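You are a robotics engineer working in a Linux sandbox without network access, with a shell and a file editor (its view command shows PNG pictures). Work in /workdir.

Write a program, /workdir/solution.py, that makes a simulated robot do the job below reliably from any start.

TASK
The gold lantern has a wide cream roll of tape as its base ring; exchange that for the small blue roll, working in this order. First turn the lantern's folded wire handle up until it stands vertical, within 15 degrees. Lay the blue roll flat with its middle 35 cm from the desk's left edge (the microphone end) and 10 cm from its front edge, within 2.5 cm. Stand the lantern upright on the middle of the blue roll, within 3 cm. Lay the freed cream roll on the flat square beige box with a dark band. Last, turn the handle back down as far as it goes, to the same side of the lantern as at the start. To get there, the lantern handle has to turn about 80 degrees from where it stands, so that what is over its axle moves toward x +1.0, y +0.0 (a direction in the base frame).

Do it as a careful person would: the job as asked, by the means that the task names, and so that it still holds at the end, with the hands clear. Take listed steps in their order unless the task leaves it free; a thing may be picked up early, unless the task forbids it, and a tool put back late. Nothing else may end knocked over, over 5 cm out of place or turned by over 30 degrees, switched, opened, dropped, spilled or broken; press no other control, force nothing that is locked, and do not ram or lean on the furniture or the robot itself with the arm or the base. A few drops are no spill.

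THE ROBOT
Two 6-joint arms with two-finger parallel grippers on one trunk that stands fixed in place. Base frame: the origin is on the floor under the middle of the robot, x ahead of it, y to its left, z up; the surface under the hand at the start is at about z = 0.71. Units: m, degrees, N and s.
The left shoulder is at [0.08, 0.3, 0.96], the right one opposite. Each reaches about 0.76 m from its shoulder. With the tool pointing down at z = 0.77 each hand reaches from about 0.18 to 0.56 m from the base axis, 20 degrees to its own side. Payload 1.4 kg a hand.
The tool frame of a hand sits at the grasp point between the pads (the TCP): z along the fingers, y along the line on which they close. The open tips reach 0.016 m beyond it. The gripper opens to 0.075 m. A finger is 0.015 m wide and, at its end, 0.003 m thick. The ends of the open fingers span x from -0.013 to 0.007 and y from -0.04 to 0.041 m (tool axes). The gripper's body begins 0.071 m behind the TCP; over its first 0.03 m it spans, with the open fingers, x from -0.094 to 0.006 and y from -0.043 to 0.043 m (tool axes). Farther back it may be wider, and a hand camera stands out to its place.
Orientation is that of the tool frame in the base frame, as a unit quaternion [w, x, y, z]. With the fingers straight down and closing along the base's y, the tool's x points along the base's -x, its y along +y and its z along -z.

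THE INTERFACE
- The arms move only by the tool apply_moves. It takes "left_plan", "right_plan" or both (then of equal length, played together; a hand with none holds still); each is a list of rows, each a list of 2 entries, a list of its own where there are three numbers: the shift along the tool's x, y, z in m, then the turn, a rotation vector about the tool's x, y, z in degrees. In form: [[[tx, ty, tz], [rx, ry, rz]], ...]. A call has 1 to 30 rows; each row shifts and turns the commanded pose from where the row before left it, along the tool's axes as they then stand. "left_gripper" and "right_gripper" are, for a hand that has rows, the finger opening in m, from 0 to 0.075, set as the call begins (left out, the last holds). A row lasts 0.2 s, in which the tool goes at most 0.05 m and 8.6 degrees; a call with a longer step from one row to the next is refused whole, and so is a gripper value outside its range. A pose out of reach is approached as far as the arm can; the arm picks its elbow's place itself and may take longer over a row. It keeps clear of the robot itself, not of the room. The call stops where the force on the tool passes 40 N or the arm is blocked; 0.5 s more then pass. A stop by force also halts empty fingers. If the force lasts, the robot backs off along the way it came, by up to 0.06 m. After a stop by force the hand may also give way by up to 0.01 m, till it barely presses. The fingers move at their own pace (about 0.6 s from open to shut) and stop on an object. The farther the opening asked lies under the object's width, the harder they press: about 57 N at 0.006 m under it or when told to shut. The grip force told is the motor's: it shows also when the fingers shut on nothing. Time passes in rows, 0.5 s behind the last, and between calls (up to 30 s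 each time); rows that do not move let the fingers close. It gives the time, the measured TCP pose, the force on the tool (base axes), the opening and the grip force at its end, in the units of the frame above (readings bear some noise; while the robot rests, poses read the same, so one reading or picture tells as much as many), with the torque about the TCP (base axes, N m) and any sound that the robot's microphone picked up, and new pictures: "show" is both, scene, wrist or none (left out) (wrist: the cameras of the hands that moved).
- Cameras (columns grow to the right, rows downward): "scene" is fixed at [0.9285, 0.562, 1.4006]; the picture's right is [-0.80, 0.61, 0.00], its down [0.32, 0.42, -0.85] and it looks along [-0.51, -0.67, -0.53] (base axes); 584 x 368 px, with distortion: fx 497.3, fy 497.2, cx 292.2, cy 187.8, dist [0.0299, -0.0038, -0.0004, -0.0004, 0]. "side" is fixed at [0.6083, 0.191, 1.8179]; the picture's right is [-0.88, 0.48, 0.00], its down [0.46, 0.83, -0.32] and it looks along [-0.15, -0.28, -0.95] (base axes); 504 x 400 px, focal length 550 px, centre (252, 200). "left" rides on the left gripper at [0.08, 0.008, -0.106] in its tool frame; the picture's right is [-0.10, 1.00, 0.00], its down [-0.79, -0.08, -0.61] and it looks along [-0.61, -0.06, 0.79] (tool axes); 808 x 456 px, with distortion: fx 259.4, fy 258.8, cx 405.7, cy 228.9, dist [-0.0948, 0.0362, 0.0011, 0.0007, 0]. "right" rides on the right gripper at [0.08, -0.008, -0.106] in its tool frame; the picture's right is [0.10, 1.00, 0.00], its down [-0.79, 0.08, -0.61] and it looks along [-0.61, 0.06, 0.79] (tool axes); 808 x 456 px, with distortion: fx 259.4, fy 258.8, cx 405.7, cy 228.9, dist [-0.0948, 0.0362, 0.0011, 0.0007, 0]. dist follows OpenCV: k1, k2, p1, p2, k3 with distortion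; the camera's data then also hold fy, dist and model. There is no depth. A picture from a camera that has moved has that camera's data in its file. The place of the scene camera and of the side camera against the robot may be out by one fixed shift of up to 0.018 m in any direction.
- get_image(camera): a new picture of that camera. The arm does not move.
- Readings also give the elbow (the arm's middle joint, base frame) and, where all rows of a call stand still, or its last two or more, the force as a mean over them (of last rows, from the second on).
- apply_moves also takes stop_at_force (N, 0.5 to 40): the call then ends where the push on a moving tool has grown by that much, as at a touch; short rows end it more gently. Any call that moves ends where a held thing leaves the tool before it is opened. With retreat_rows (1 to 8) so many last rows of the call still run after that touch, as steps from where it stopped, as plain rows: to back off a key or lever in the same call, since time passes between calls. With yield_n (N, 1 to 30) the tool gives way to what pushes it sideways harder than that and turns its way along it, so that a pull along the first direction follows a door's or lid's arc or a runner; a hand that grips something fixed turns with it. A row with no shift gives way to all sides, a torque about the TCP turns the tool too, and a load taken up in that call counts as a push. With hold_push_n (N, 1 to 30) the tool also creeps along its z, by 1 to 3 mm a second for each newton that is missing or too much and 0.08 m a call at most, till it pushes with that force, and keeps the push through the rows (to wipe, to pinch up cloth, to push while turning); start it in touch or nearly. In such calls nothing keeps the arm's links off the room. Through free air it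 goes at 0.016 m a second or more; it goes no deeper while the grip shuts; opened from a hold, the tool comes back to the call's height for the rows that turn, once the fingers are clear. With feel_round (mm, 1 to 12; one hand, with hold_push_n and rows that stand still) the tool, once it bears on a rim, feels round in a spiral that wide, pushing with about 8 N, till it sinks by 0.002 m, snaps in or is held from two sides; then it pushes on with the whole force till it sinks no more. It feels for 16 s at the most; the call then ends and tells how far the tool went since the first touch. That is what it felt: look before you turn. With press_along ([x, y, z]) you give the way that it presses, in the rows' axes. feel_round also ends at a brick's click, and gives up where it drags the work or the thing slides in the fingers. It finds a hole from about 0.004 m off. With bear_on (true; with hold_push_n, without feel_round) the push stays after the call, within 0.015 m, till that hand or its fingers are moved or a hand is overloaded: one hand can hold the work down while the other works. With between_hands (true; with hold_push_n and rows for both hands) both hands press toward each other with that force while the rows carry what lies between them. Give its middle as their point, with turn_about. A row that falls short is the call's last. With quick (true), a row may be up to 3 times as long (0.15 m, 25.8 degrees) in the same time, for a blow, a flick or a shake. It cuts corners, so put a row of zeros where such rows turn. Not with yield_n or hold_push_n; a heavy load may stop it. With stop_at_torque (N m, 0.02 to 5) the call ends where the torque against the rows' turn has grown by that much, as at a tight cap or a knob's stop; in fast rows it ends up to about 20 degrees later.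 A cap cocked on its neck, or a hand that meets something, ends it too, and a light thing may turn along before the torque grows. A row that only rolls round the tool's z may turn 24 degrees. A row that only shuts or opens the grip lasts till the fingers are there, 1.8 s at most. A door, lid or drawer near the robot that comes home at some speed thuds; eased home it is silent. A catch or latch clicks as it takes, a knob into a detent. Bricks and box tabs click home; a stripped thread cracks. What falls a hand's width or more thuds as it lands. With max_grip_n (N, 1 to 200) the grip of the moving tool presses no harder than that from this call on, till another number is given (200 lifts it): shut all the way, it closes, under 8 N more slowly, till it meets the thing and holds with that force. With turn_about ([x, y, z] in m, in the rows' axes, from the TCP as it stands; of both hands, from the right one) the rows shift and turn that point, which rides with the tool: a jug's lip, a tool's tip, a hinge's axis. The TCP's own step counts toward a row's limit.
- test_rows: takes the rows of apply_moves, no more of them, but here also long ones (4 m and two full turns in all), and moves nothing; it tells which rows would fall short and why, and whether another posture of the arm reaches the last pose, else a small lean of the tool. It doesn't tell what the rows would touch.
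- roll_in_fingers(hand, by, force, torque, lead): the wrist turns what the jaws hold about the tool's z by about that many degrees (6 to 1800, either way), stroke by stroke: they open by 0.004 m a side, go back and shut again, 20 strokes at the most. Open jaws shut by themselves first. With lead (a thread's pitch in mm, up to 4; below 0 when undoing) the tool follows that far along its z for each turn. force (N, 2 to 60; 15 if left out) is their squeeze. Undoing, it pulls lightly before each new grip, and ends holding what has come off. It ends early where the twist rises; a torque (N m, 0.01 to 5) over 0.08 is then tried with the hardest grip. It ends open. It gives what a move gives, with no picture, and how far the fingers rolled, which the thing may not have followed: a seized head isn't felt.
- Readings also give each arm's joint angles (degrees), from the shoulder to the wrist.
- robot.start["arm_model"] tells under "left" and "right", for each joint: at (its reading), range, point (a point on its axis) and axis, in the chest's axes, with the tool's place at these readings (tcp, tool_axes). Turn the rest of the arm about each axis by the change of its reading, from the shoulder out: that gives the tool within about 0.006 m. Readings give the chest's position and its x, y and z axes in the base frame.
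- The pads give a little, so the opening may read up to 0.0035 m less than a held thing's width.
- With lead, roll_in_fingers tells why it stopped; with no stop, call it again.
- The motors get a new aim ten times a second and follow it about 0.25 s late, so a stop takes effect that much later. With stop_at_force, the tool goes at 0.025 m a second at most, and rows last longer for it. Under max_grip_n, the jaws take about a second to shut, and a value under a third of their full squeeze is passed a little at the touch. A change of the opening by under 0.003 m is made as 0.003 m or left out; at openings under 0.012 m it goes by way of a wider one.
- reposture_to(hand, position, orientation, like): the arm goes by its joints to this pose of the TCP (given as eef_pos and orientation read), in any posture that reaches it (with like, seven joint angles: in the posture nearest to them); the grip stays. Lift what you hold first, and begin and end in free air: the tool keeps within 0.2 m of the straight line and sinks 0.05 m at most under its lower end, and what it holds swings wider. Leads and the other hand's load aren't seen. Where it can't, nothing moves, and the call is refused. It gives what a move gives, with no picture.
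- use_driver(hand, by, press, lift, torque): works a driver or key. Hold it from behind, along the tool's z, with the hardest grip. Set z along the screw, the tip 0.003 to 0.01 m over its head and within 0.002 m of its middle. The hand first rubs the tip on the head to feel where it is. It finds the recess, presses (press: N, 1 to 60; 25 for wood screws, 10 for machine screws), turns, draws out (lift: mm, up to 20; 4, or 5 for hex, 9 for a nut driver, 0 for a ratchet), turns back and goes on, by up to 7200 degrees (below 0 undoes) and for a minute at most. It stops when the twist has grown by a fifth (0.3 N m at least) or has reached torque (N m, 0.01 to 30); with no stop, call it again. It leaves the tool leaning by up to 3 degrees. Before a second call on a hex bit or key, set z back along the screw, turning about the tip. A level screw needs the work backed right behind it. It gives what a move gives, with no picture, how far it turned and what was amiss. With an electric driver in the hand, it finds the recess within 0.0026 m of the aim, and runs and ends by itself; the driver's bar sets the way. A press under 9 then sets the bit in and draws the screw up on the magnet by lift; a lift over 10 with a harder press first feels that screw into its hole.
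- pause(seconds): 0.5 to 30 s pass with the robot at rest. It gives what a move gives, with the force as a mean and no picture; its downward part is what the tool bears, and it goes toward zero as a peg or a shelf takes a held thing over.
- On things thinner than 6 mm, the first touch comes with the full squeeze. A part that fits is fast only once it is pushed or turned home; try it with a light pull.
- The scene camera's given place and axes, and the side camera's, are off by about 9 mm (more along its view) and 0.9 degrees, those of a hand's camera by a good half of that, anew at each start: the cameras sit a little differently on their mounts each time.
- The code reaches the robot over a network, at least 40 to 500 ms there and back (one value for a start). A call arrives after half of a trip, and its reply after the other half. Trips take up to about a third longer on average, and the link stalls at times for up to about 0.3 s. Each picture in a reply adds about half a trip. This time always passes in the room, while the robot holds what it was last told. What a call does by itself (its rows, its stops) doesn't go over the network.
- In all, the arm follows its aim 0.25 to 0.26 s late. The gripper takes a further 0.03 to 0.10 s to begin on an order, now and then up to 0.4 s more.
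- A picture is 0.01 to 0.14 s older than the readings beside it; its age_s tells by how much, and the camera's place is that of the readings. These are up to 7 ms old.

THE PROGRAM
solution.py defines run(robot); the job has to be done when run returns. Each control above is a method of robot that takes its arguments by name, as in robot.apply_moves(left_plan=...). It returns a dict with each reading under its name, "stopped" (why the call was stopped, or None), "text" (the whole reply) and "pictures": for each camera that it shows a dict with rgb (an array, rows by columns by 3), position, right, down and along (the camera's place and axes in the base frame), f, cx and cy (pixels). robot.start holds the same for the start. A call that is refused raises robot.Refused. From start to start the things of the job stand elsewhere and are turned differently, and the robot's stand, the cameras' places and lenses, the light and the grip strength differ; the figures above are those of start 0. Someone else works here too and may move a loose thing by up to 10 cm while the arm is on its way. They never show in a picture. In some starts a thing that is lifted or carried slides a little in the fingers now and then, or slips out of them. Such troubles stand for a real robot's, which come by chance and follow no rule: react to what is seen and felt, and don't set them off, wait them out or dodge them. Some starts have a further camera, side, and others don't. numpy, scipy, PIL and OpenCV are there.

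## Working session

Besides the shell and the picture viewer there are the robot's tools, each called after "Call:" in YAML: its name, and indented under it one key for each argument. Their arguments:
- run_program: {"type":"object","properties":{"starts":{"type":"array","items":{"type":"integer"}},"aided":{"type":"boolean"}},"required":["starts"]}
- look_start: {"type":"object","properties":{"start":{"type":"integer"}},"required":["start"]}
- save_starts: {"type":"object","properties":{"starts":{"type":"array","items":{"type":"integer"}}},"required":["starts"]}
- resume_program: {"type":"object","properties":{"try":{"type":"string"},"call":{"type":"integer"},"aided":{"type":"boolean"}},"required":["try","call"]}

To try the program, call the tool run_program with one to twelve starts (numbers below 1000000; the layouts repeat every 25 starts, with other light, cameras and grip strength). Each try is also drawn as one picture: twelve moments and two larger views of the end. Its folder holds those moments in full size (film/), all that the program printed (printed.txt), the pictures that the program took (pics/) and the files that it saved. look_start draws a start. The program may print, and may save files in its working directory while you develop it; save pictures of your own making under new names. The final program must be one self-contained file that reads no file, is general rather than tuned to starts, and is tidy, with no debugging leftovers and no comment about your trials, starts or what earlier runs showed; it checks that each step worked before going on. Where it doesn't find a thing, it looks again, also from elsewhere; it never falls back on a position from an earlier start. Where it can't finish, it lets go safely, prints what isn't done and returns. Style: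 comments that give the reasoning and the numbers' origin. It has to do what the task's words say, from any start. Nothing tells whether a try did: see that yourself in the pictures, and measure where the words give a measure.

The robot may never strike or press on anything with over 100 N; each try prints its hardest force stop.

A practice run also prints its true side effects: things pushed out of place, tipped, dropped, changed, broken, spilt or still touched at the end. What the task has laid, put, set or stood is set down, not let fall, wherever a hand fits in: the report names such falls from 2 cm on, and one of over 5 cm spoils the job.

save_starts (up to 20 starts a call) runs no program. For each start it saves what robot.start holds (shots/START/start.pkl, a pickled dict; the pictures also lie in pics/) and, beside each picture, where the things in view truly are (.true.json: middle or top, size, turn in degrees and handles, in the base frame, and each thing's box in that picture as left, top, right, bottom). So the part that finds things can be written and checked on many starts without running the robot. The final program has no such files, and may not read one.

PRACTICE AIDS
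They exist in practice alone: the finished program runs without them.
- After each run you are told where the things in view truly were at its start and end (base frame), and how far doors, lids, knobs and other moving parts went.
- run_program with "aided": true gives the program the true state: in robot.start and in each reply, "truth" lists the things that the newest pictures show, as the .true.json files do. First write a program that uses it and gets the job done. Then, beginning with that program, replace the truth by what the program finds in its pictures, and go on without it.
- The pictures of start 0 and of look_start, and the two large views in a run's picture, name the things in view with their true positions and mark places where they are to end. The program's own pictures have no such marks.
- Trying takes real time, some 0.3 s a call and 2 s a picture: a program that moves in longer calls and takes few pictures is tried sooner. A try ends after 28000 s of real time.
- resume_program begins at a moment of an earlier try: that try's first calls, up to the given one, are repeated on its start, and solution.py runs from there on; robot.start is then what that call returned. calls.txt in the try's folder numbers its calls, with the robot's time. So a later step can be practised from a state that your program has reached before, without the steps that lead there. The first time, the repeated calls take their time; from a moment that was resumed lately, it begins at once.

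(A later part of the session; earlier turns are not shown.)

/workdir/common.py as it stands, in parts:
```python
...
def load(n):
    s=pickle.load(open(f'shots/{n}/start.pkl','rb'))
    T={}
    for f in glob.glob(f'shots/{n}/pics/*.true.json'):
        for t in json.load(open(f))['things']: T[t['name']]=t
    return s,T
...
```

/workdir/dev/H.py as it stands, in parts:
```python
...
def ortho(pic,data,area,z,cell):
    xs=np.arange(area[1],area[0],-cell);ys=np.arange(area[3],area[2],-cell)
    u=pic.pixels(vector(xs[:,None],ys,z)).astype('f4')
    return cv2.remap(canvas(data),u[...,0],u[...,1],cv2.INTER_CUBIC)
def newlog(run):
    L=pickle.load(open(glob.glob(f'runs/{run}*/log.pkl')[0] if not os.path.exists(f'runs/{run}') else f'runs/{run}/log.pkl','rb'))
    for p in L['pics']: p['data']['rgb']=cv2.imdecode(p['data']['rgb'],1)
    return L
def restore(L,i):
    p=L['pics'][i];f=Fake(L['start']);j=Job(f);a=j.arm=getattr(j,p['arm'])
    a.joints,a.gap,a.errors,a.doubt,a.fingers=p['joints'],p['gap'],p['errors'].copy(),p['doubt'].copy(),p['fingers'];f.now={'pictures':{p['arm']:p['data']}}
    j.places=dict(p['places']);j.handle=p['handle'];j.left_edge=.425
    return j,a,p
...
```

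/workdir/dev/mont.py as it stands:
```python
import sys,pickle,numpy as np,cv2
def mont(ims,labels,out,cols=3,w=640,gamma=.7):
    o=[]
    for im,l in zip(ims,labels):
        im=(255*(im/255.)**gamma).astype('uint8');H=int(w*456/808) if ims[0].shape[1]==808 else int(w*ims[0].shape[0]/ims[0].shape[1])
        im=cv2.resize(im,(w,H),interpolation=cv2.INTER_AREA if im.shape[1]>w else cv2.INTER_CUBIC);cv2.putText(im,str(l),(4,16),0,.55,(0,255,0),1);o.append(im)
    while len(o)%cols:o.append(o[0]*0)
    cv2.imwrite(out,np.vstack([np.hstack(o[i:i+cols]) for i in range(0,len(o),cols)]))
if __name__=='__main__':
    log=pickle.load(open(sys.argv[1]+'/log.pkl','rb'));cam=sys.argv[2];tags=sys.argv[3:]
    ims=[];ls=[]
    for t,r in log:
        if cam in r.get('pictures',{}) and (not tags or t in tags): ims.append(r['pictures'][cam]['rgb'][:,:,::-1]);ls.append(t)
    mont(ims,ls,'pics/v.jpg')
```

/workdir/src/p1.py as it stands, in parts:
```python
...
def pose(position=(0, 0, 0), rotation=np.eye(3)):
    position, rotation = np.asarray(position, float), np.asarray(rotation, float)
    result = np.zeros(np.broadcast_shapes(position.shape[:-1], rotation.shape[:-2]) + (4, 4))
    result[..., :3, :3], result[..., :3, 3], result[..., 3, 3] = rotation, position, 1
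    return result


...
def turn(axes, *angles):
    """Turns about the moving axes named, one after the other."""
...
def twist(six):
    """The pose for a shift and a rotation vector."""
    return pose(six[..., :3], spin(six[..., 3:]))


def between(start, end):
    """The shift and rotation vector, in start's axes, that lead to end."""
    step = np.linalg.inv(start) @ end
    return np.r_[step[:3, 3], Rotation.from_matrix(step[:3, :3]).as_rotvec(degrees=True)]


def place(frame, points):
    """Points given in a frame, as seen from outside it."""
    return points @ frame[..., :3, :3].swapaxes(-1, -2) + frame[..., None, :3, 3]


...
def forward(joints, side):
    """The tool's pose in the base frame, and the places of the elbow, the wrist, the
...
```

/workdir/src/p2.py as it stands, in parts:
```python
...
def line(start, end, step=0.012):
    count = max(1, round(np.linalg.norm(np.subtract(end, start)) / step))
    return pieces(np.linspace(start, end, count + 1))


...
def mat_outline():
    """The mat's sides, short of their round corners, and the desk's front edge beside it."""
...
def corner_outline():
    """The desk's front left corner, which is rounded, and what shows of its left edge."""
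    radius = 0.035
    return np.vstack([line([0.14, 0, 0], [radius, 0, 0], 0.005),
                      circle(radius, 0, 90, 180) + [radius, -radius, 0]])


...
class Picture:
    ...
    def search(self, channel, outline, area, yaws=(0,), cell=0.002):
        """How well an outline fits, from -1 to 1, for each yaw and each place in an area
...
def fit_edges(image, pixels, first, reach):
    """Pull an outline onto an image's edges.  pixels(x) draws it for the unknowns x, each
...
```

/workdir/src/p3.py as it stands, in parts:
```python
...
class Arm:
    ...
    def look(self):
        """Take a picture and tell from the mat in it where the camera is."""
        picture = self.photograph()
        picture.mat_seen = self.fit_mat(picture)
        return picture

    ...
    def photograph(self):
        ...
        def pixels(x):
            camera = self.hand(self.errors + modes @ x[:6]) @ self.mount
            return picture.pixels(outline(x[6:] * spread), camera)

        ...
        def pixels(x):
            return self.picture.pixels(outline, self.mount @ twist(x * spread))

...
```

View /workdir/runs/010_start8/film.png

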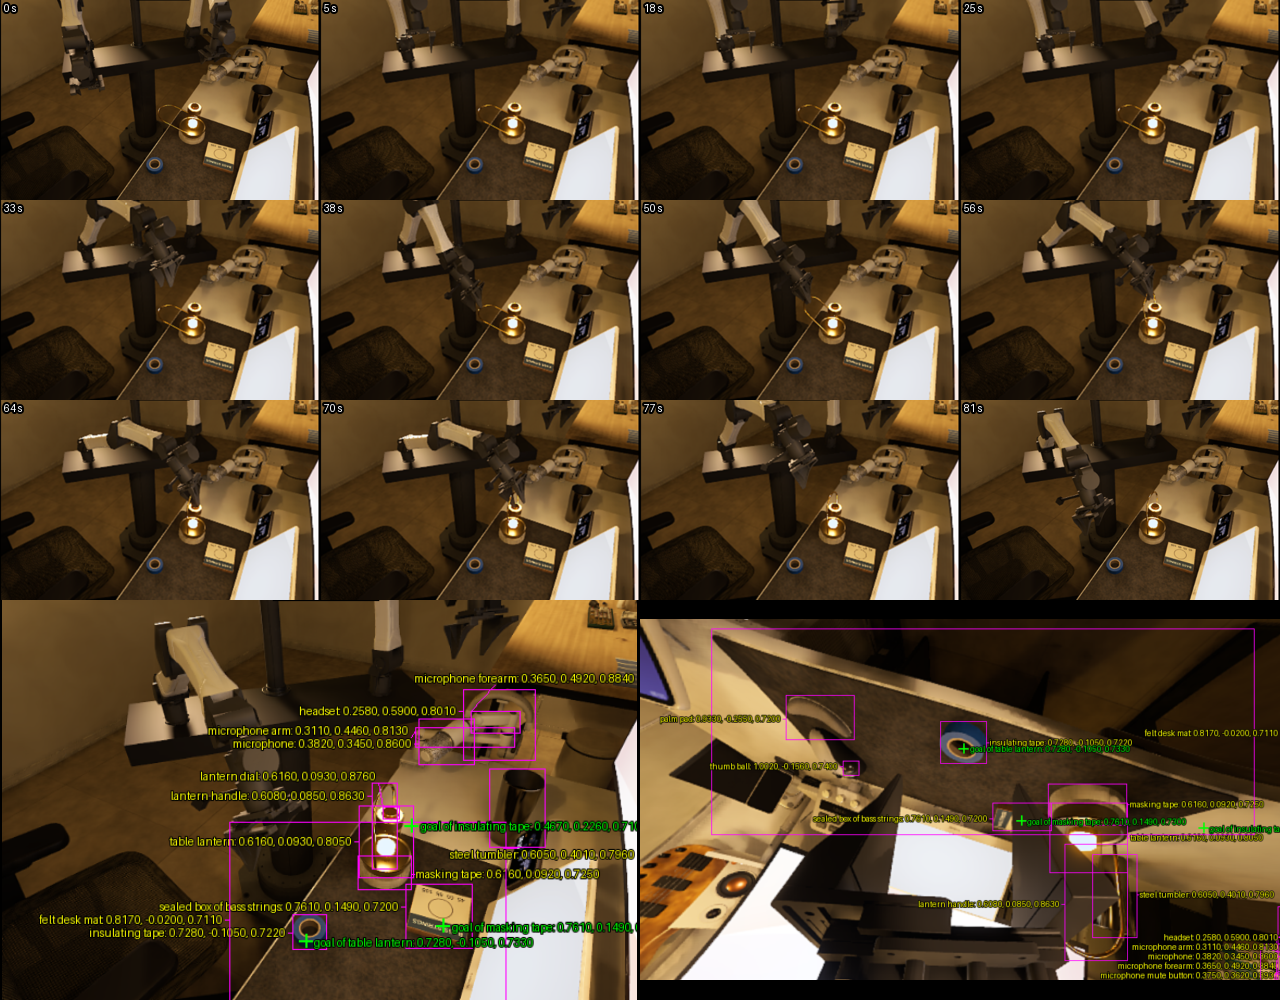

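```bash
cd /workdir && cat > dev/t20.py <<'E'
from H import *
out=[]
for d in sorted(glob.glob('runs/0*/log.pkl')):
    run=d.split('/')[1]
    if run<'008': continue
    L=newlog(run)
    for i,p in enumerate(L['pics']):
        if 'camera' not in p: continue
        j,a,p=restore(L,i);a.backdrops=[];pic=a.photograph();C=p['camera'];sp=np.r_[[.02]*3,[3]*3];O=mat_outline()
        # keep near the logged fit
        x,cov,sup=fit_edges(pic.light,lambda x:pic.pixels(O,C@twist(x*sp)),np.zeros(6),6)
        if sup.sum()<30: continue
        out.append(dict(run=run,arm=p['arm'],q=p['joints'],C=C@twist(x*sp),cov=cov*np.outer(sp,sp),seen=sup.sum(),mount=p['mount'],M=L['M'],load=p['gap']<.006,i=i))
pickle.dump(out,open('dev/poses.pkl','wb'));print(len(out))
E
cat > dev/t21.py <<'E'
from H import *
P=[p for p in pickle.load(open('dev/poses.pkl','rb')) if not p['load']]
def levers(q,side,pt):
    n=q+np.vstack([np.zeros(6),np.eye(6)]);h=place(forward(n,side)[0],np.array([pt]))[:,0,2]
    return (h[0]-h[1:])/np.radians(1)
def feats(q,side):
    l=levers(q,side,[-.035,0,-.11]);F=[]
    for j in range(1,6): F.append(np.eye(6)[j]*l[j]*10)
    for j in range(2,6): F.append(np.eye(6)[j]*np.tanh(l[j]/(.01 if j<5 else .003)))
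    for j in range(6): F.append(np.eye(6)[j]*q[j]/50)
    return np.array(F)
keys=sorted({(p['run'],p['arm']) for p in P});nf=15
def cam(p,e,k):
    side=1 if p['arm']=='left' else -1
    base=np.linalg.inv(pose(e[:3]+[*p['M'][:2],.71],turn('Z',e[3]+p['M'][2])))
    return base@forward(p['q']+e[4:10]+k@feats(p['q'],side),side)[0]@twist(e[10:])@p['mount']
J=[];R=[]
for p in P:
    r=between(p['C'],cam(p,np.zeros(16),np.zeros(nf)))
    Je=np.transpose([(between(p['C'],cam(p,1e-3*u,np.zeros(nf)))-r)/1e-3 for u in np.eye(16)])
    Jk=np.transpose([(between(p['C'],cam(p,np.zeros(16),1e-3*u))-r)/1e-3 for u in np.eye(nf)])
    W=np.linalg.inv(np.linalg.cholesky(4*p['cov']+np.diag([.002]*3+[.35]*3)**2))
    A=np.zeros((6,16*len(keys)+nf));k=keys.index((p['run'],p['arm']));A[:,16*k:16*k+16]=Je;A[:,-nf:]=Jk
    J.append(W@A);R.append(-W@r)
J=np.vstack(J);R=np.hstack(R);sp=np.r_[.002,.002,.002,.2,[2]*6,[.008]*3,[1]*3]
for name,use in[('none',[]),('lever',range(5)),('play',range(5,9)),('lever+play',range(9)),('all',range(15)),('lever12',[0,1])]:
    s=np.r_[np.tile(sp,len(keys)),[3 if i in use else 1e-6 for i in range(nf)]];w=np.ones(len(R))
    for _ in range(4):
        A=J*s*w[:,None];H=A.T@A+np.eye(len(s));x=np.linalg.solve(H,A.T@(R*w));res=R-J@(x*s);w=1/np.sqrt(1+(res/2.5)**2)
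    print(name,'chi2',round(((res*w)**2).sum()),'prior',round((x**2).sum()),'n',len(R),(x*s)[-nf:].round(2),(np.sqrt(np.diag(np.linalg.inv(H)))*s)[-nf:].round(2) if name=='lever+play' else '')
    E=(x*s)[:-nf].reshape(-1,16);m=[k[1]=='right' for k in keys];print('   mean',E[m].mean(0)[4:],'\n   sd',E[m].std(0)[4:])
E
cd dev; python3 t20.py && python3 t21.py
```

```text
250
none chi2 756 prior 164 n 1464 [ 0.  0.  0.  0.  0. -0.  0.  0.  0. -0.  0. -0.  0. -0. -0.] 
   mean [-0.069 -0.041 -0.077 -0.031  0.105 -0.181  0.002  0.002 -0.002  0.17  -0.466 -0.072] 
   sd [0.617 0.607 0.652 2.136 1.253 1.564 0.003 0.002 0.005 0.258 0.232 0.398]
lever chi2 724 prior 171 n 1464 [ 0.22 -0.09  0.09  0.29  1.32 -0.    0.    0.    0.   -0.    0.    0.    0.   -0.   -0.  ] 
   mean [-0.093 -1.082  0.298  0.021  0.122 -0.202  0.001  0.002 -0.001  0.153 -0.436 -0.08 ] 
   sd [0.603 0.7   0.749 2.103 1.286 1.55  0.004 0.002 0.004 0.273 0.217 0.394]
play chi2 749 prior 164 n 1464 [ 0.    0.   -0.   -0.    0.   -0.68  0.16  0.03  0.16 -0.    0.   -0.    0.    0.    0.  ] 
   mean [-0.062  0.014  0.493 -0.09   0.115 -0.182  0.002  0.002 -0.001  0.166 -0.496 -0.072] 
   sd [0.612 0.615 0.657 2.108 1.253 1.568 0.003 0.002 0.005 0.279 0.235 0.4  ]
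lever+play chi2 720 prior 170 n 1464 [ 0.23 -0.13 -0.06 -0.18 -0.16 -0.32  0.23  0.11  0.12 -0.    0.    0.   -0.   -0.    0.  ] [0.04 0.08 0.17 0.63 2.76 0.55 0.12 0.15 0.16 0.   0.   0.   0.   0.   0.  ]
   mean [-0.078 -1.039  0.65  -0.09   0.141 -0.188  0.001  0.002 -0.001  0.144 -0.469 -0.076] 
   sd [0.599 0.711 0.762 2.083 1.287 1.562 0.004 0.002 0.004 0.276 0.217 0.398]
all chi2 705 prior 166 n 1464 [ 0.12  0.16 -0.07 -0.92 -0.34 -1.81  0.21  0.09 -0.07 -0.23  0.45  0.35  0.23 -0.43 -0.06] 
   mean [ 0.05  -0.743  0.593 -0.25   0.129 -0.17   0.001  0.002 -0.001  0.154 -0.481 -0.071] 
   sd [0.581 0.683 0.742 2.094 1.256 1.557 0.004 0.002 0.004 0.277 0.219 0.397]
lever12 chi2 726 prior 171 n 1464 [ 0.22 -0.08  0.    0.    0.   -0.    0.    0.    0.   -0.    0.    0.   -0.   -0.   -0.  ] 
   mean [-0.093 -1.025  0.261  0.026  0.129 -0.198  0.001  0.002 -0.001  0.145 -0.435 -0.079] 
   sd [0.606 0.689 0.739 2.11  1.293 1.553 0.004 0.002 0.004 0.27  0.216 0.395]
```

```bash
cd /workdir && cat > dev/t22.py <<'E'
from H import *
def levers(q,side,pt):
    n=q+np.vstack([np.zeros(6),np.eye(6)]);h=place(forward(n,side)[0],np.array([pt]))[:,0,2]
    return (h[0]-h[1:])/np.radians(1)
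rows=[]
for d in sorted(glob.glob('runs/0*/log.pkl')):
    if d<'runs/009': continue
    mv=[m for m in pickle.load(open(d,'rb'))['moves'] if m[0]=='right']
    for a,b in zip(mv,mv[1:]):
        tz=forward(b[2],-1)[0][2,3]
        if a[3] or b[3] or not b[4] or b[2][2]<32 or b[6] in(0,.014): continue
        path=np.vstack([a[2],b[7]])
        rows.append((d,a[1],a[2],b[1],b[2],levers(b[2],-1,[-.035,0,-.11]),levers(a[2],-1,[-.035,0,-.11]),path,b[5]-a[5]))
print(len(rows))
A0,Q0,A1,Q1,Lv,Lv0=(np.array([r[i] for r in rows]) for i in range(1,7))
R=Q1-A1;R0=Q0-A0;dA=A1-A0;runs=np.array([r[0] for r in rows])
def play(path,w):
    h=np.zeros(6)
    for d in np.diff(path,axis=0): h=np.clip(h+d/w,-1,1)
    return h
print('sd R',R.std(0),'sd R-R0',(R-R0).std(0))
big=abs(dA).max(1)>3
for w in(.5,1,2):
  Hs=np.array([play(r[7],w) for r in rows])
  for j in range(6):
    keep=np.exp(-abs(dA[:,j])/w)
    X=np.c_[np.ones(len(R)),Lv[:,j],Hs[:,j],R0[:,j],Lv0[:,j],keep*(R0[:,j]-R0[:,j].mean())]
    k=np.linalg.lstsq(X,R[:,j],rcond=None)[0];res=R[:,j]-X@k
    X2=X[:,:3];k2=np.linalg.lstsq(X2[big],R[big,j],rcond=None)[0]
    print(w,j,k.round(2),'sd',res.std().round(2),'big',res[big].std().round(2),'| simple',k2.round(2),(R[big,j]-X2[big]@k2).std().round(2),'now',(R-R0)[big,j].std().round(2),(R-R0)[~big,j].std().round(2))
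for r in sorted(set(runs)): print(r[5:18],R[runs==r].mean(0).round(2),R[runs==r].std(0).round(2))
E
cd dev; python3 t22.py
```

```text
362
sd R [0.292 0.772 0.988 0.726 0.406 0.433] sd R-R0 [0.275 0.929 1.139 0.8   0.514 0.408]
0.5 0 [ 0.08 -0.   -0.17  0.27  0.    0.69] sd 0.18 big 0.2 | simple [ 0.11  0.   -0.17] 0.23 now 0.31 0.11
0.5 1 [ 1.17 -3.83 -0.47  0.19  0.81  0.6 ] sd 0.51 big 0.57 | simple [ 1.45 -3.74 -0.49] 0.58 now 1.07 0.27
0.5 2 [ 0.42  1.47 -0.54  0.28  1.39  0.83] sd 0.69 big 0.75 | simple [ 0.08  5.89 -0.57] 0.86 now 1.31 0.33
0.5 3 [-0.66 -0.95 -0.35  0.29 -0.43  0.8 ] sd 0.57 big 0.61 | simple [-0.88 -3.25 -0.4 ] 0.65 now 0.9 0.36
0.5 4 [-0.16  5.11 -0.34  0.08 -3.33  0.71] sd 0.22 big 0.24 | simple [-0.19  5.19 -0.37] 0.25 now 0.58 0.22
0.5 5 [  0.16  72.89  -0.26   0.31 -61.1    0.54] sd 0.25 big 0.27 | simple [ 0.21 43.88 -0.29] 0.32 now 0.46 0.2
1 0 [ 0.09 -0.   -0.17  0.21  0.    0.72] sd 0.19 big 0.2 | simple [ 0.1   0.   -0.17] 0.24 now 0.31 0.11
1 1 [ 1.21 -3.46 -0.49  0.17  0.38  0.58] sd 0.51 big 0.57 | simple [ 1.43 -3.72 -0.49] 0.58 now 1.07 0.27
1 2 [ 0.54  1.3  -0.61  0.27  1.2   0.74] sd 0.67 big 0.73 | simple [ 0.02  6.09 -0.59] 0.85 now 1.31 0.33
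1 3 [-0.7  -1.19 -0.37  0.27  0.06  0.76] sd 0.56 big 0.61 | simple [-0.88 -3.24 -0.41] 0.65 now 0.9 0.36
1 4 [-0.17  2.52 -0.39  0.04 -0.71  0.64] sd 0.22 big 0.23 | simple [-0.2   5.04 -0.39] 0.25 now 0.58 0.22
1 5 [  0.16  66.84  -0.28   0.3  -57.02   0.5 ] sd 0.25 big 0.27 | simple [ 0.21 42.47 -0.3 ] 0.32 now 0.46 0.2
2 0 [ 0.09  0.   -0.16  0.12  0.    0.78] sd 0.19 big 0.21 | simple [ 0.1   0.   -0.17] 0.24 now 0.31 0.11
2 1 [ 1.21 -3.08 -0.5   0.15 -0.03  0.52] sd 0.52 big 0.58 | simple [ 1.39 -3.66 -0.48] 0.59 now 1.07 0.27
2 2 [ 0.68  0.91 -0.7   0.26  1.13  0.69] sd 0.64 big 0.71 | simple [ 0.01  6.17 -0.63] 0.85 now 1.31 0.33
2 3 [-0.73 -1.5  -0.38  0.24  0.4   0.69] sd 0.56 big 0.61 | simple [-0.88 -3.31 -0.42] 0.65 now 0.9 0.36
2 4 [-0.18  0.22 -0.44  0.04  1.43  0.57] sd 0.22 big 0.24 | simple [-0.2   5.05 -0.41] 0.26 now 0.58 0.22
2 5 [  0.16  63.54  -0.28   0.28 -56.88   0.5 ] sd 0.25 big 0.28 | simple [ 0.2  41.95 -0.31] 0.33 now 0.46 0.2
009_start15/l [ 0.07 -0.2   1.53 -1.   -0.16  0.2 ] [0.33 0.82 1.03 0.75 0.42 0.45]
009_start21/l [ 0.17  0.05  1.09 -0.64  0.03  0.15] [0.41 0.65 0.64 0.44 0.35 0.5 ]
009_start3/lo [ 0.12 -0.13  1.74 -1.29 -0.14  0.29] [0.28 0.73 1.   0.68 0.49 0.42]
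010_start1/lo [ 0.09 -0.42  1.96 -1.15 -0.19  0.34] [0.32 0.69 0.99 0.71 0.39 0.48]
010_start13/l [ 0.15  0.    1.41 -0.86 -0.26  0.25] [0.27 0.65 0.74 0.63 0.35 0.45]
010_start17/l [ 0.1  -0.15  1.48 -0.89 -0.2   0.13] [0.26 0.63 0.71 0.43 0.45 0.42]
010_start21/l [ 0.13 -0.36  1.72 -0.88 -0.14  0.31] [0.26 0.91 1.32 0.76 0.34 0.32]
010_start5/lo [-0.01  0.52  0.72 -0.74 -0.22  0.08] [0.19 0.59 0.4  0.55 0.41 0.34]
010_start8/lo [ 0.29  0.14  0.78 -0.15 -0.04  0.12] [0.23 0.78 1.22 1.56 0.22 0.45]
```

```bash
cd /workdir && cat >> dev/t22.py <<'E'
print('---')
from scipy.optimize import least_squares
Jc=np.array([np.transpose([(forward(q+1e-3*u,-1)[0][:3,3]-forward(q,-1)[0][:3,3])/1e-3 for u in np.eye(6)]) for q in Q1])*1e3
def miss(Rh): return np.einsum('nij,nj->ni',Jc,R-Rh)
def show(n,m): d=np.linalg.norm(m,axis=1);print(n,'big',np.percentile(d[big],[50,90]).round(1),m[big].std(0).round(1),'small',np.percentile(d[~big],[50,90]).round(1))
show('now',miss(R0))
def pl(path,w,h):
    for d in np.diff(path,axis=0): h=np.clip(h+d/w,-1,1)
    return h
def model(k,w,mode):
    s0,g,d,keep,dec=k[:6],k[6:12],k[12:18],k[18],k[19]
    out=[];h=np.zeros(6)
    for i,r in enumerate(rows):
        h0=h*dec;h=pl(r[7],w,h0)
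        rest=R0[i]-s0-g*Lv0[i]+d*h0
        fade=1-(1-keep)*min(1,abs(dA[i]).max()/10)
        out.append(s0+g*Lv[i]-d*h+rest*fade)
    return np.array(out)
k0=np.r_[0,0,1,-.8,0,0, 0,0,0,0,0,0, .2,.5,.6,.4,.4,.3, .5,1]
for w in(.5,1,2):
    f=lambda k:np.r_[miss(model(k,w,0)).ravel(),2*(R-model(k,w,0)).ravel(),.3*k[6:12]]
    k=least_squares(f,k0,loss='soft_l1',f_scale=2,max_nfev=8).x;show(f'w{w}',miss(model(k,w,0)));print(k.round(2))
E
cd dev; python3 t22.py | sed -n '/---/,$p'
```

```text
---
now big [ 5.3 12.7] [2.8 3.1 6.7] small [1.9 3.9]
w0.5 big [2.4 4. ] [1.4 1.5 2. ] small [1.5 3.4]
[ 0.14  0.33  1.21 -0.69 -0.15  0.18  0.   -0.71  0.6  -0.78 13.73  1.91  0.15  0.58  0.43  0.25  0.34  0.27  0.27  1.11]
w1 big [2.5 4.1] [1.4 1.6 2.1] small [1.6 3.2]
[ 0.14  0.27  1.42 -0.75 -0.14  0.19  0.   -0.58 -0.15  1.34 12.63  1.65  0.14  0.62  0.47  0.23  0.35  0.29  0.26  0.98]
w2 big [2.7 4.8] [1.5 1.7 2.6] small [1.8 3.4]
[ 0.11  0.18  1.6  -0.8  -0.16  0.19  0.   -0.38 -0.7   2.99 11.22  1.3   0.12  0.63  0.5   0.21  0.35  0.29  0.25  0.9 ]
```

```bash
cd /workdir && cat > dev/t16.py <<'E'
from H import *
rows=[]
for arg in sys.argv[1:]:
    run,i=arg.split(':');L=newlog(run)
    j,a,p=restore(L,int(i));pic=a.look();c=.0007
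    im=ortho(pic,p['data'],(-.04,.2,-.06,.5),0,c)
    for y in(.422,0): cv2.line(im,(int((.5-y)/c),0),(int((.5-y)/c),60),(0,255,0))
    cv2.line(im,(0,int(.2/c)),(60,int(.2/c)),(0,255,0))
    scores,places=pic.search(pic.light,corner_outline(),(-.008,.008,.15,.9));s=scores[0].max(0)
    pk=np.nonzero((s==maximum_filter1d(s,9))&(s>.4))[0]
    print(arg,pic.camera[:3,3],round(pic.mat_seen),[(places[0,0,k,1].round(3),s[k].round(2)) for k in pk])
    rows.append(im)
cv2.imwrite('pics/v.jpg',np.vstack([np.hstack(rows[i:i+2]) for i in range(0,len(rows),2)]))
E
cd dev; python3 t16.py 010_start1:1 010_start1:2 010_start5:1 010_start13:1 010_start8:1 010_start8:2 | sed 's/np.float..//g'
```

```text
010_start1:1 [-0.124  0.268  0.424] 96 [((0.43), (0.89)), ((0.61), (0.85))]
010_start1:2 [-0.122  0.329  0.412] 102 [((0.348), (0.46)), ((0.43), (0.88)), ((0.642), (0.85))]
010_start5:1 [-0.146  0.274  0.428] 95 [((0.428), (0.87)), ((0.612), (0.77))]
010_start13:1 [-0.148  0.258  0.426] 88 [((0.424), (0.87)), ((0.598), (0.76))]
010_start8:1 [-0.093  0.266  0.421] 104 [((0.348), (0.46)), ((0.36), (0.52)), ((0.426), (0.9)), ((0.604), (0.66))]
010_start8:2 [-0.126  0.326  0.41 ] 112 [((0.33), (0.61)), ((0.428), (0.66)), ((0.636), (0.76))]
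```

View /workdir/pics/v.jpg

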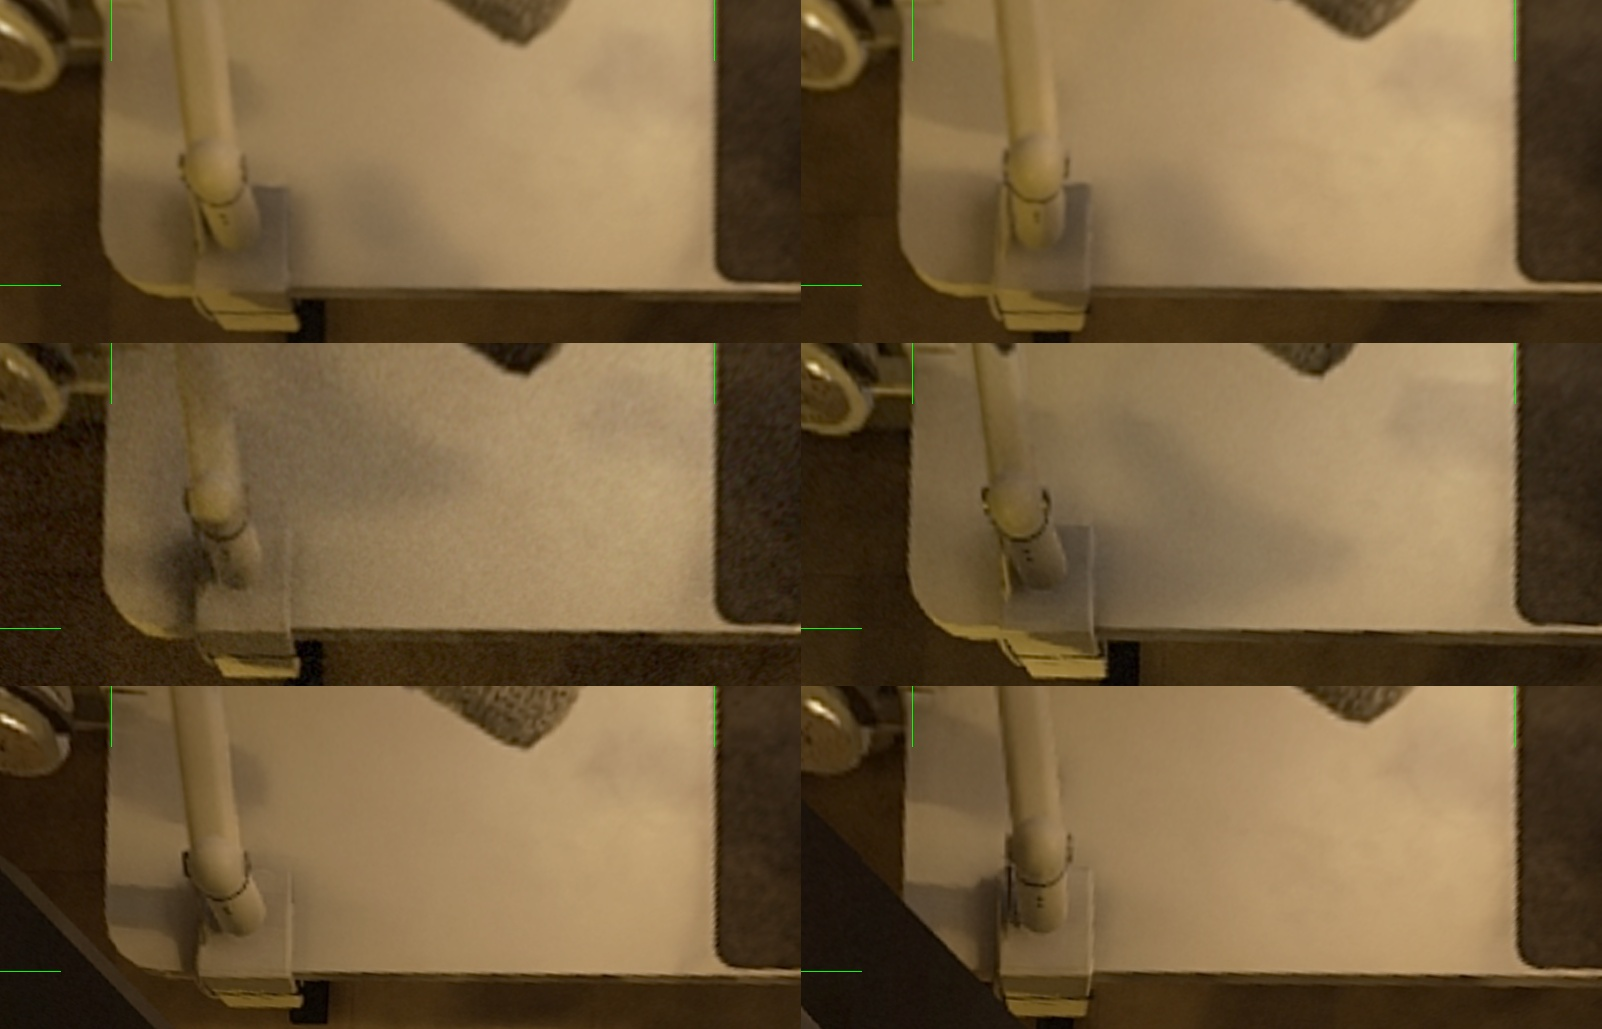

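```bash
cd /workdir && wc -l src/*.py dev/*.py && cat dev/build.sh && cat src/p1.py
```

```text
   147 src/p1.py
   254 src/p2.py
   320 src/p3.py
   461 src/p4.py
    40 dev/H.py
    27 dev/an2.py
    11 dev/an3.py
    16 dev/an4.py
    42 dev/base.py
    39 dev/e1.py
    26 dev/e2.py
    12 dev/e3.py
    14 dev/fing.py
    42 dev/fing2.py
    96 dev/hooks.py
    15 dev/kin.py
    14 dev/mont.py
    19 dev/ortho.py
    20 dev/over.py
    19 dev/prof.py
    36 dev/shape.py
    12 dev/t1.py
    14 dev/t10.py
     7 dev/t11.py
    10 dev/t12.py
    11 dev/t13.py
    17 dev/t14.py
    11 dev/t15.py
    13 dev/t16.py
    13 dev/t17.py
    12 dev/t18.py
     5 dev/t19.py
    10 dev/t2.py
    14 dev/t20.py
    31 dev/t21.py
    53 dev/t22.py
    20 dev/t3.py
    12 dev/t4.py
    15 dev/t5.py
    24 dev/t6.py
    14 dev/t7.py
     9 dev/t8.py
    14 dev/t9.py
    88 dev/vis0.py
    10 dev/zoom.py
  2109 total
#!/bin/bash
cd /workdir
if [ "$1" = final ]; then cat src/p?.py > solution.py; else (cat src/p?.py; echo "TRUE_MAT=${1:-0}"; cat dev/hooks.py) > solution.py; fi
python3 -c "import ast;ast.parse(open('solution.py').read())" && wc -l solution.py
"""Swap the lantern's cream base ring for the blue roll.

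The arms' readings are off by up to 7 degrees, so everything is measured with the hand
cameras.  The dark desk mat is the landmark: its outline tells in each picture where the
camera really is, and that in turn corrects a running model of the arm.

All places are in the mat's frame: origin on the desk top at the mat's front left corner,
x to the back, y to the left, z up.  Units are metres and degrees.
"""
import cv2
import numpy as np
from scipy.ndimage import gaussian_filter1d, maximum_filter, maximum_filter1d
from scipy.spatial.transform import Rotation

# From the task.
DESK_HEIGHT = 0.71
GOAL_FROM_LEFT, GOAL_FROM_FRONT = 0.35, 0.10
HANDLE_STOP = 80.0
OPEN = 0.075

# Sizes of the things, as measured.
MAT_DEPTH, MAT_WIDTH, MAT_TOP = 0.342, 0.70, 0.003
BLUE_RADIUS, BLUE_CORE, BLUE_HEIGHT = 0.031, 0.019, 0.019
CREAM_RADIUS, CREAM_HOLE, CREAM_HEIGHT = 0.056, 0.038, 0.025
BOX_HALF, BOX_BAND, BOX_HEIGHT = 0.055, 0.033, 0.014
# The lantern, with heights over its foot: a dish, the bulb on it, a glowing ring on top.
DISH_RADIUS, DISH_HEIGHT = 0.052, 0.031
BULB_RADIUS, BULB_LOW, BULB_HIGH = 0.0205, 0.034, 0.052
RING_RADIUS, RING_HEIGHT = 0.0268, 0.134
AXLE_HEIGHT = 0.033
HANDLE_LENGTH, HANDLE_HALF, HANDLE_BEND, WIRE_RADIUS = 0.160, 0.0545, 0.059, 0.003

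# The arm, from robot.start["arm_model"].  Its joints are taken in the order azimuth,
# shoulder, elbow, wrist pitch, wrist yaw, roll.
SHOULDER, SHOULDER_OFFSET = np.array([0.06, 0.3, 0.96]), 0.02
UPPER_ARM, FOREARM, WRIST, ELBOW_BEND = 0.264, 0.2522, 0.0739, 13.75
HAND = np.array([0.0439, 0.0, 0.1664])
JOINT_LOW = np.array([-130.0, -88.0, 20.0, -88.0, -88.0, -118.0])
JOINT_HIGH = np.array([130.0, 118.0, 175.0, 88.0, 88.0, 118.0])

UP = np.array([0.0, 0.0, 1.0])


class Trouble(Exception):
    """A step could not be done."""


# ---------------------------------------------------------------- poses and kinematics
# A pose is a 4 x 4 matrix.  These functions also take whole stacks of poses or angles.

def pose(position=(0, 0, 0), rotation=np.eye(3)):
    position, rotation = np.asarray(position, float), np.asarray(rotation, float)
    result = np.zeros(np.broadcast_shapes(position.shape[:-1], rotation.shape[:-2]) + (4, 4))
    result[..., :3, :3], result[..., :3, 3], result[..., 3, 3] = rotation, position, 1
    return result


def vector(*parts):
    return np.stack(np.broadcast_arrays(*parts), -1).astype(float)


def grid(*values):
    return [axis.ravel() for axis in np.meshgrid(*values, indexing="ij")]


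def turn(axes, *angles):
    """Turns about the moving axes named, one after the other."""
    result = np.eye(3)
    for axis, angle in zip(axes, angles):
        i = "XYZ".index(axis)
        j, k = (i + 1) % 3, (i + 2) % 3
        cos, sin = np.cos(np.radians(angle)), np.sin(np.radians(angle))
        step = np.zeros(np.shape(angle) + (3, 3))
        step[..., i, i], step[..., j, j], step[..., k, k] = 1, cos, cos
        step[..., k, j], step[..., j, k] = sin, -sin
        result = result @ step
    return result


def spin(rotvec):
    rotvec = np.asarray(rotvec, float)
    matrices = Rotation.from_rotvec(rotvec.reshape(-1, 3), degrees=True).as_matrix()
    return matrices.reshape(rotvec.shape + (3,))


def twist(six):
    """The pose for a shift and a rotation vector."""
    return pose(six[..., :3], spin(six[..., 3:]))


def between(start, end):
    """The shift and rotation vector, in start's axes, that lead to end."""
    step = np.linalg.inv(start) @ end
    return np.r_[step[:3, 3], Rotation.from_matrix(step[:3, :3]).as_rotvec(degrees=True)]


def place(frame, points):
    """Points given in a frame, as seen from outside it."""
    return points @ frame[..., :3, :3].swapaxes(-1, -2) + frame[..., None, :3, 3]


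def raised(frame, height):
    return pose(height * UP) @ frame


def facing(heading, tilt=0.0, lean=0.0):
    """A tool orientation.  From straight down, with the camera looking along the heading,
    tilt swings the fingers ahead and lean swings them to the left."""
    return turn("ZXY", heading, lean, 180.0 - np.asarray(tilt))


def forward(joints, side):
    """The tool's pose in the base frame, and the places of the elbow, the wrist, the
    knuckle and the motor that stands out from it."""
    azimuth, shoulder, elbow, pitch, yaw, roll = np.moveaxis(joints, -1, 0)
    outward = turn("Z", azimuth)[..., 0]
    point = SHOULDER * [1, side, 1] + SHOULDER_OFFSET * outward
    points = []
    for length, angle in ((UPPER_ARM, shoulder), (FOREARM, shoulder + elbow - ELBOW_BEND),
                          (WRIST, shoulder + elbow + pitch)):
        angle = np.radians(angle)[..., None]
        point = point + length * (np.sin(angle) * outward + np.cos(angle) * UP)
        points.append(point)
    knuckle = turn("ZY", azimuth, shoulder + elbow + pitch)
    points.append(point - 0.06 * knuckle[..., 0])
    rotation = knuckle @ turn("XZ", yaw, roll)
    return pose(point + rotation @ HAND, rotation), np.stack(points, -2)


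def inverse(tool, side):
    """The joint angles for a tool pose.  Out of reach, the elbow comes out under its limit."""
    rotation = tool[..., :3, :3]
    x, y, z = np.moveaxis(tool[..., :3, 3] - rotation @ HAND - SHOULDER * [1, side, 1], -1, 0)
    azimuth = np.arctan2(y, x)
    local = turn("Z", -np.degrees(azimuth)) @ rotation
    hand = np.arctan2(local[..., 0, 2], local[..., 2, 2]) % (2 * np.pi)
    yaw = -np.arcsin(np.clip(local[..., 1, 2], -1, 1))
    roll = np.arctan2(local[..., 1, 0], local[..., 1, 1])
    out, up = np.hypot(x, y) - SHOULDER_OFFSET - WRIST * np.sin(hand), z - WRIST * np.cos(hand)
    cosine = (out**2 + up**2 - UPPER_ARM**2 - FOREARM**2) / (2 * UPPER_ARM * FOREARM)
    bend = np.arccos(np.clip(cosine, -1, 1)) - np.maximum(cosine - 1, 0)
    shoulder = np.arctan2(out, up) - np.arctan2(FOREARM * np.sin(bend),
                                                UPPER_ARM + FOREARM * np.cos(bend))
    elbow = bend + np.radians(ELBOW_BEND)
    return np.degrees(vector(azimuth, shoulder, elbow, hand - shoulder - elbow, yaw, roll))
```

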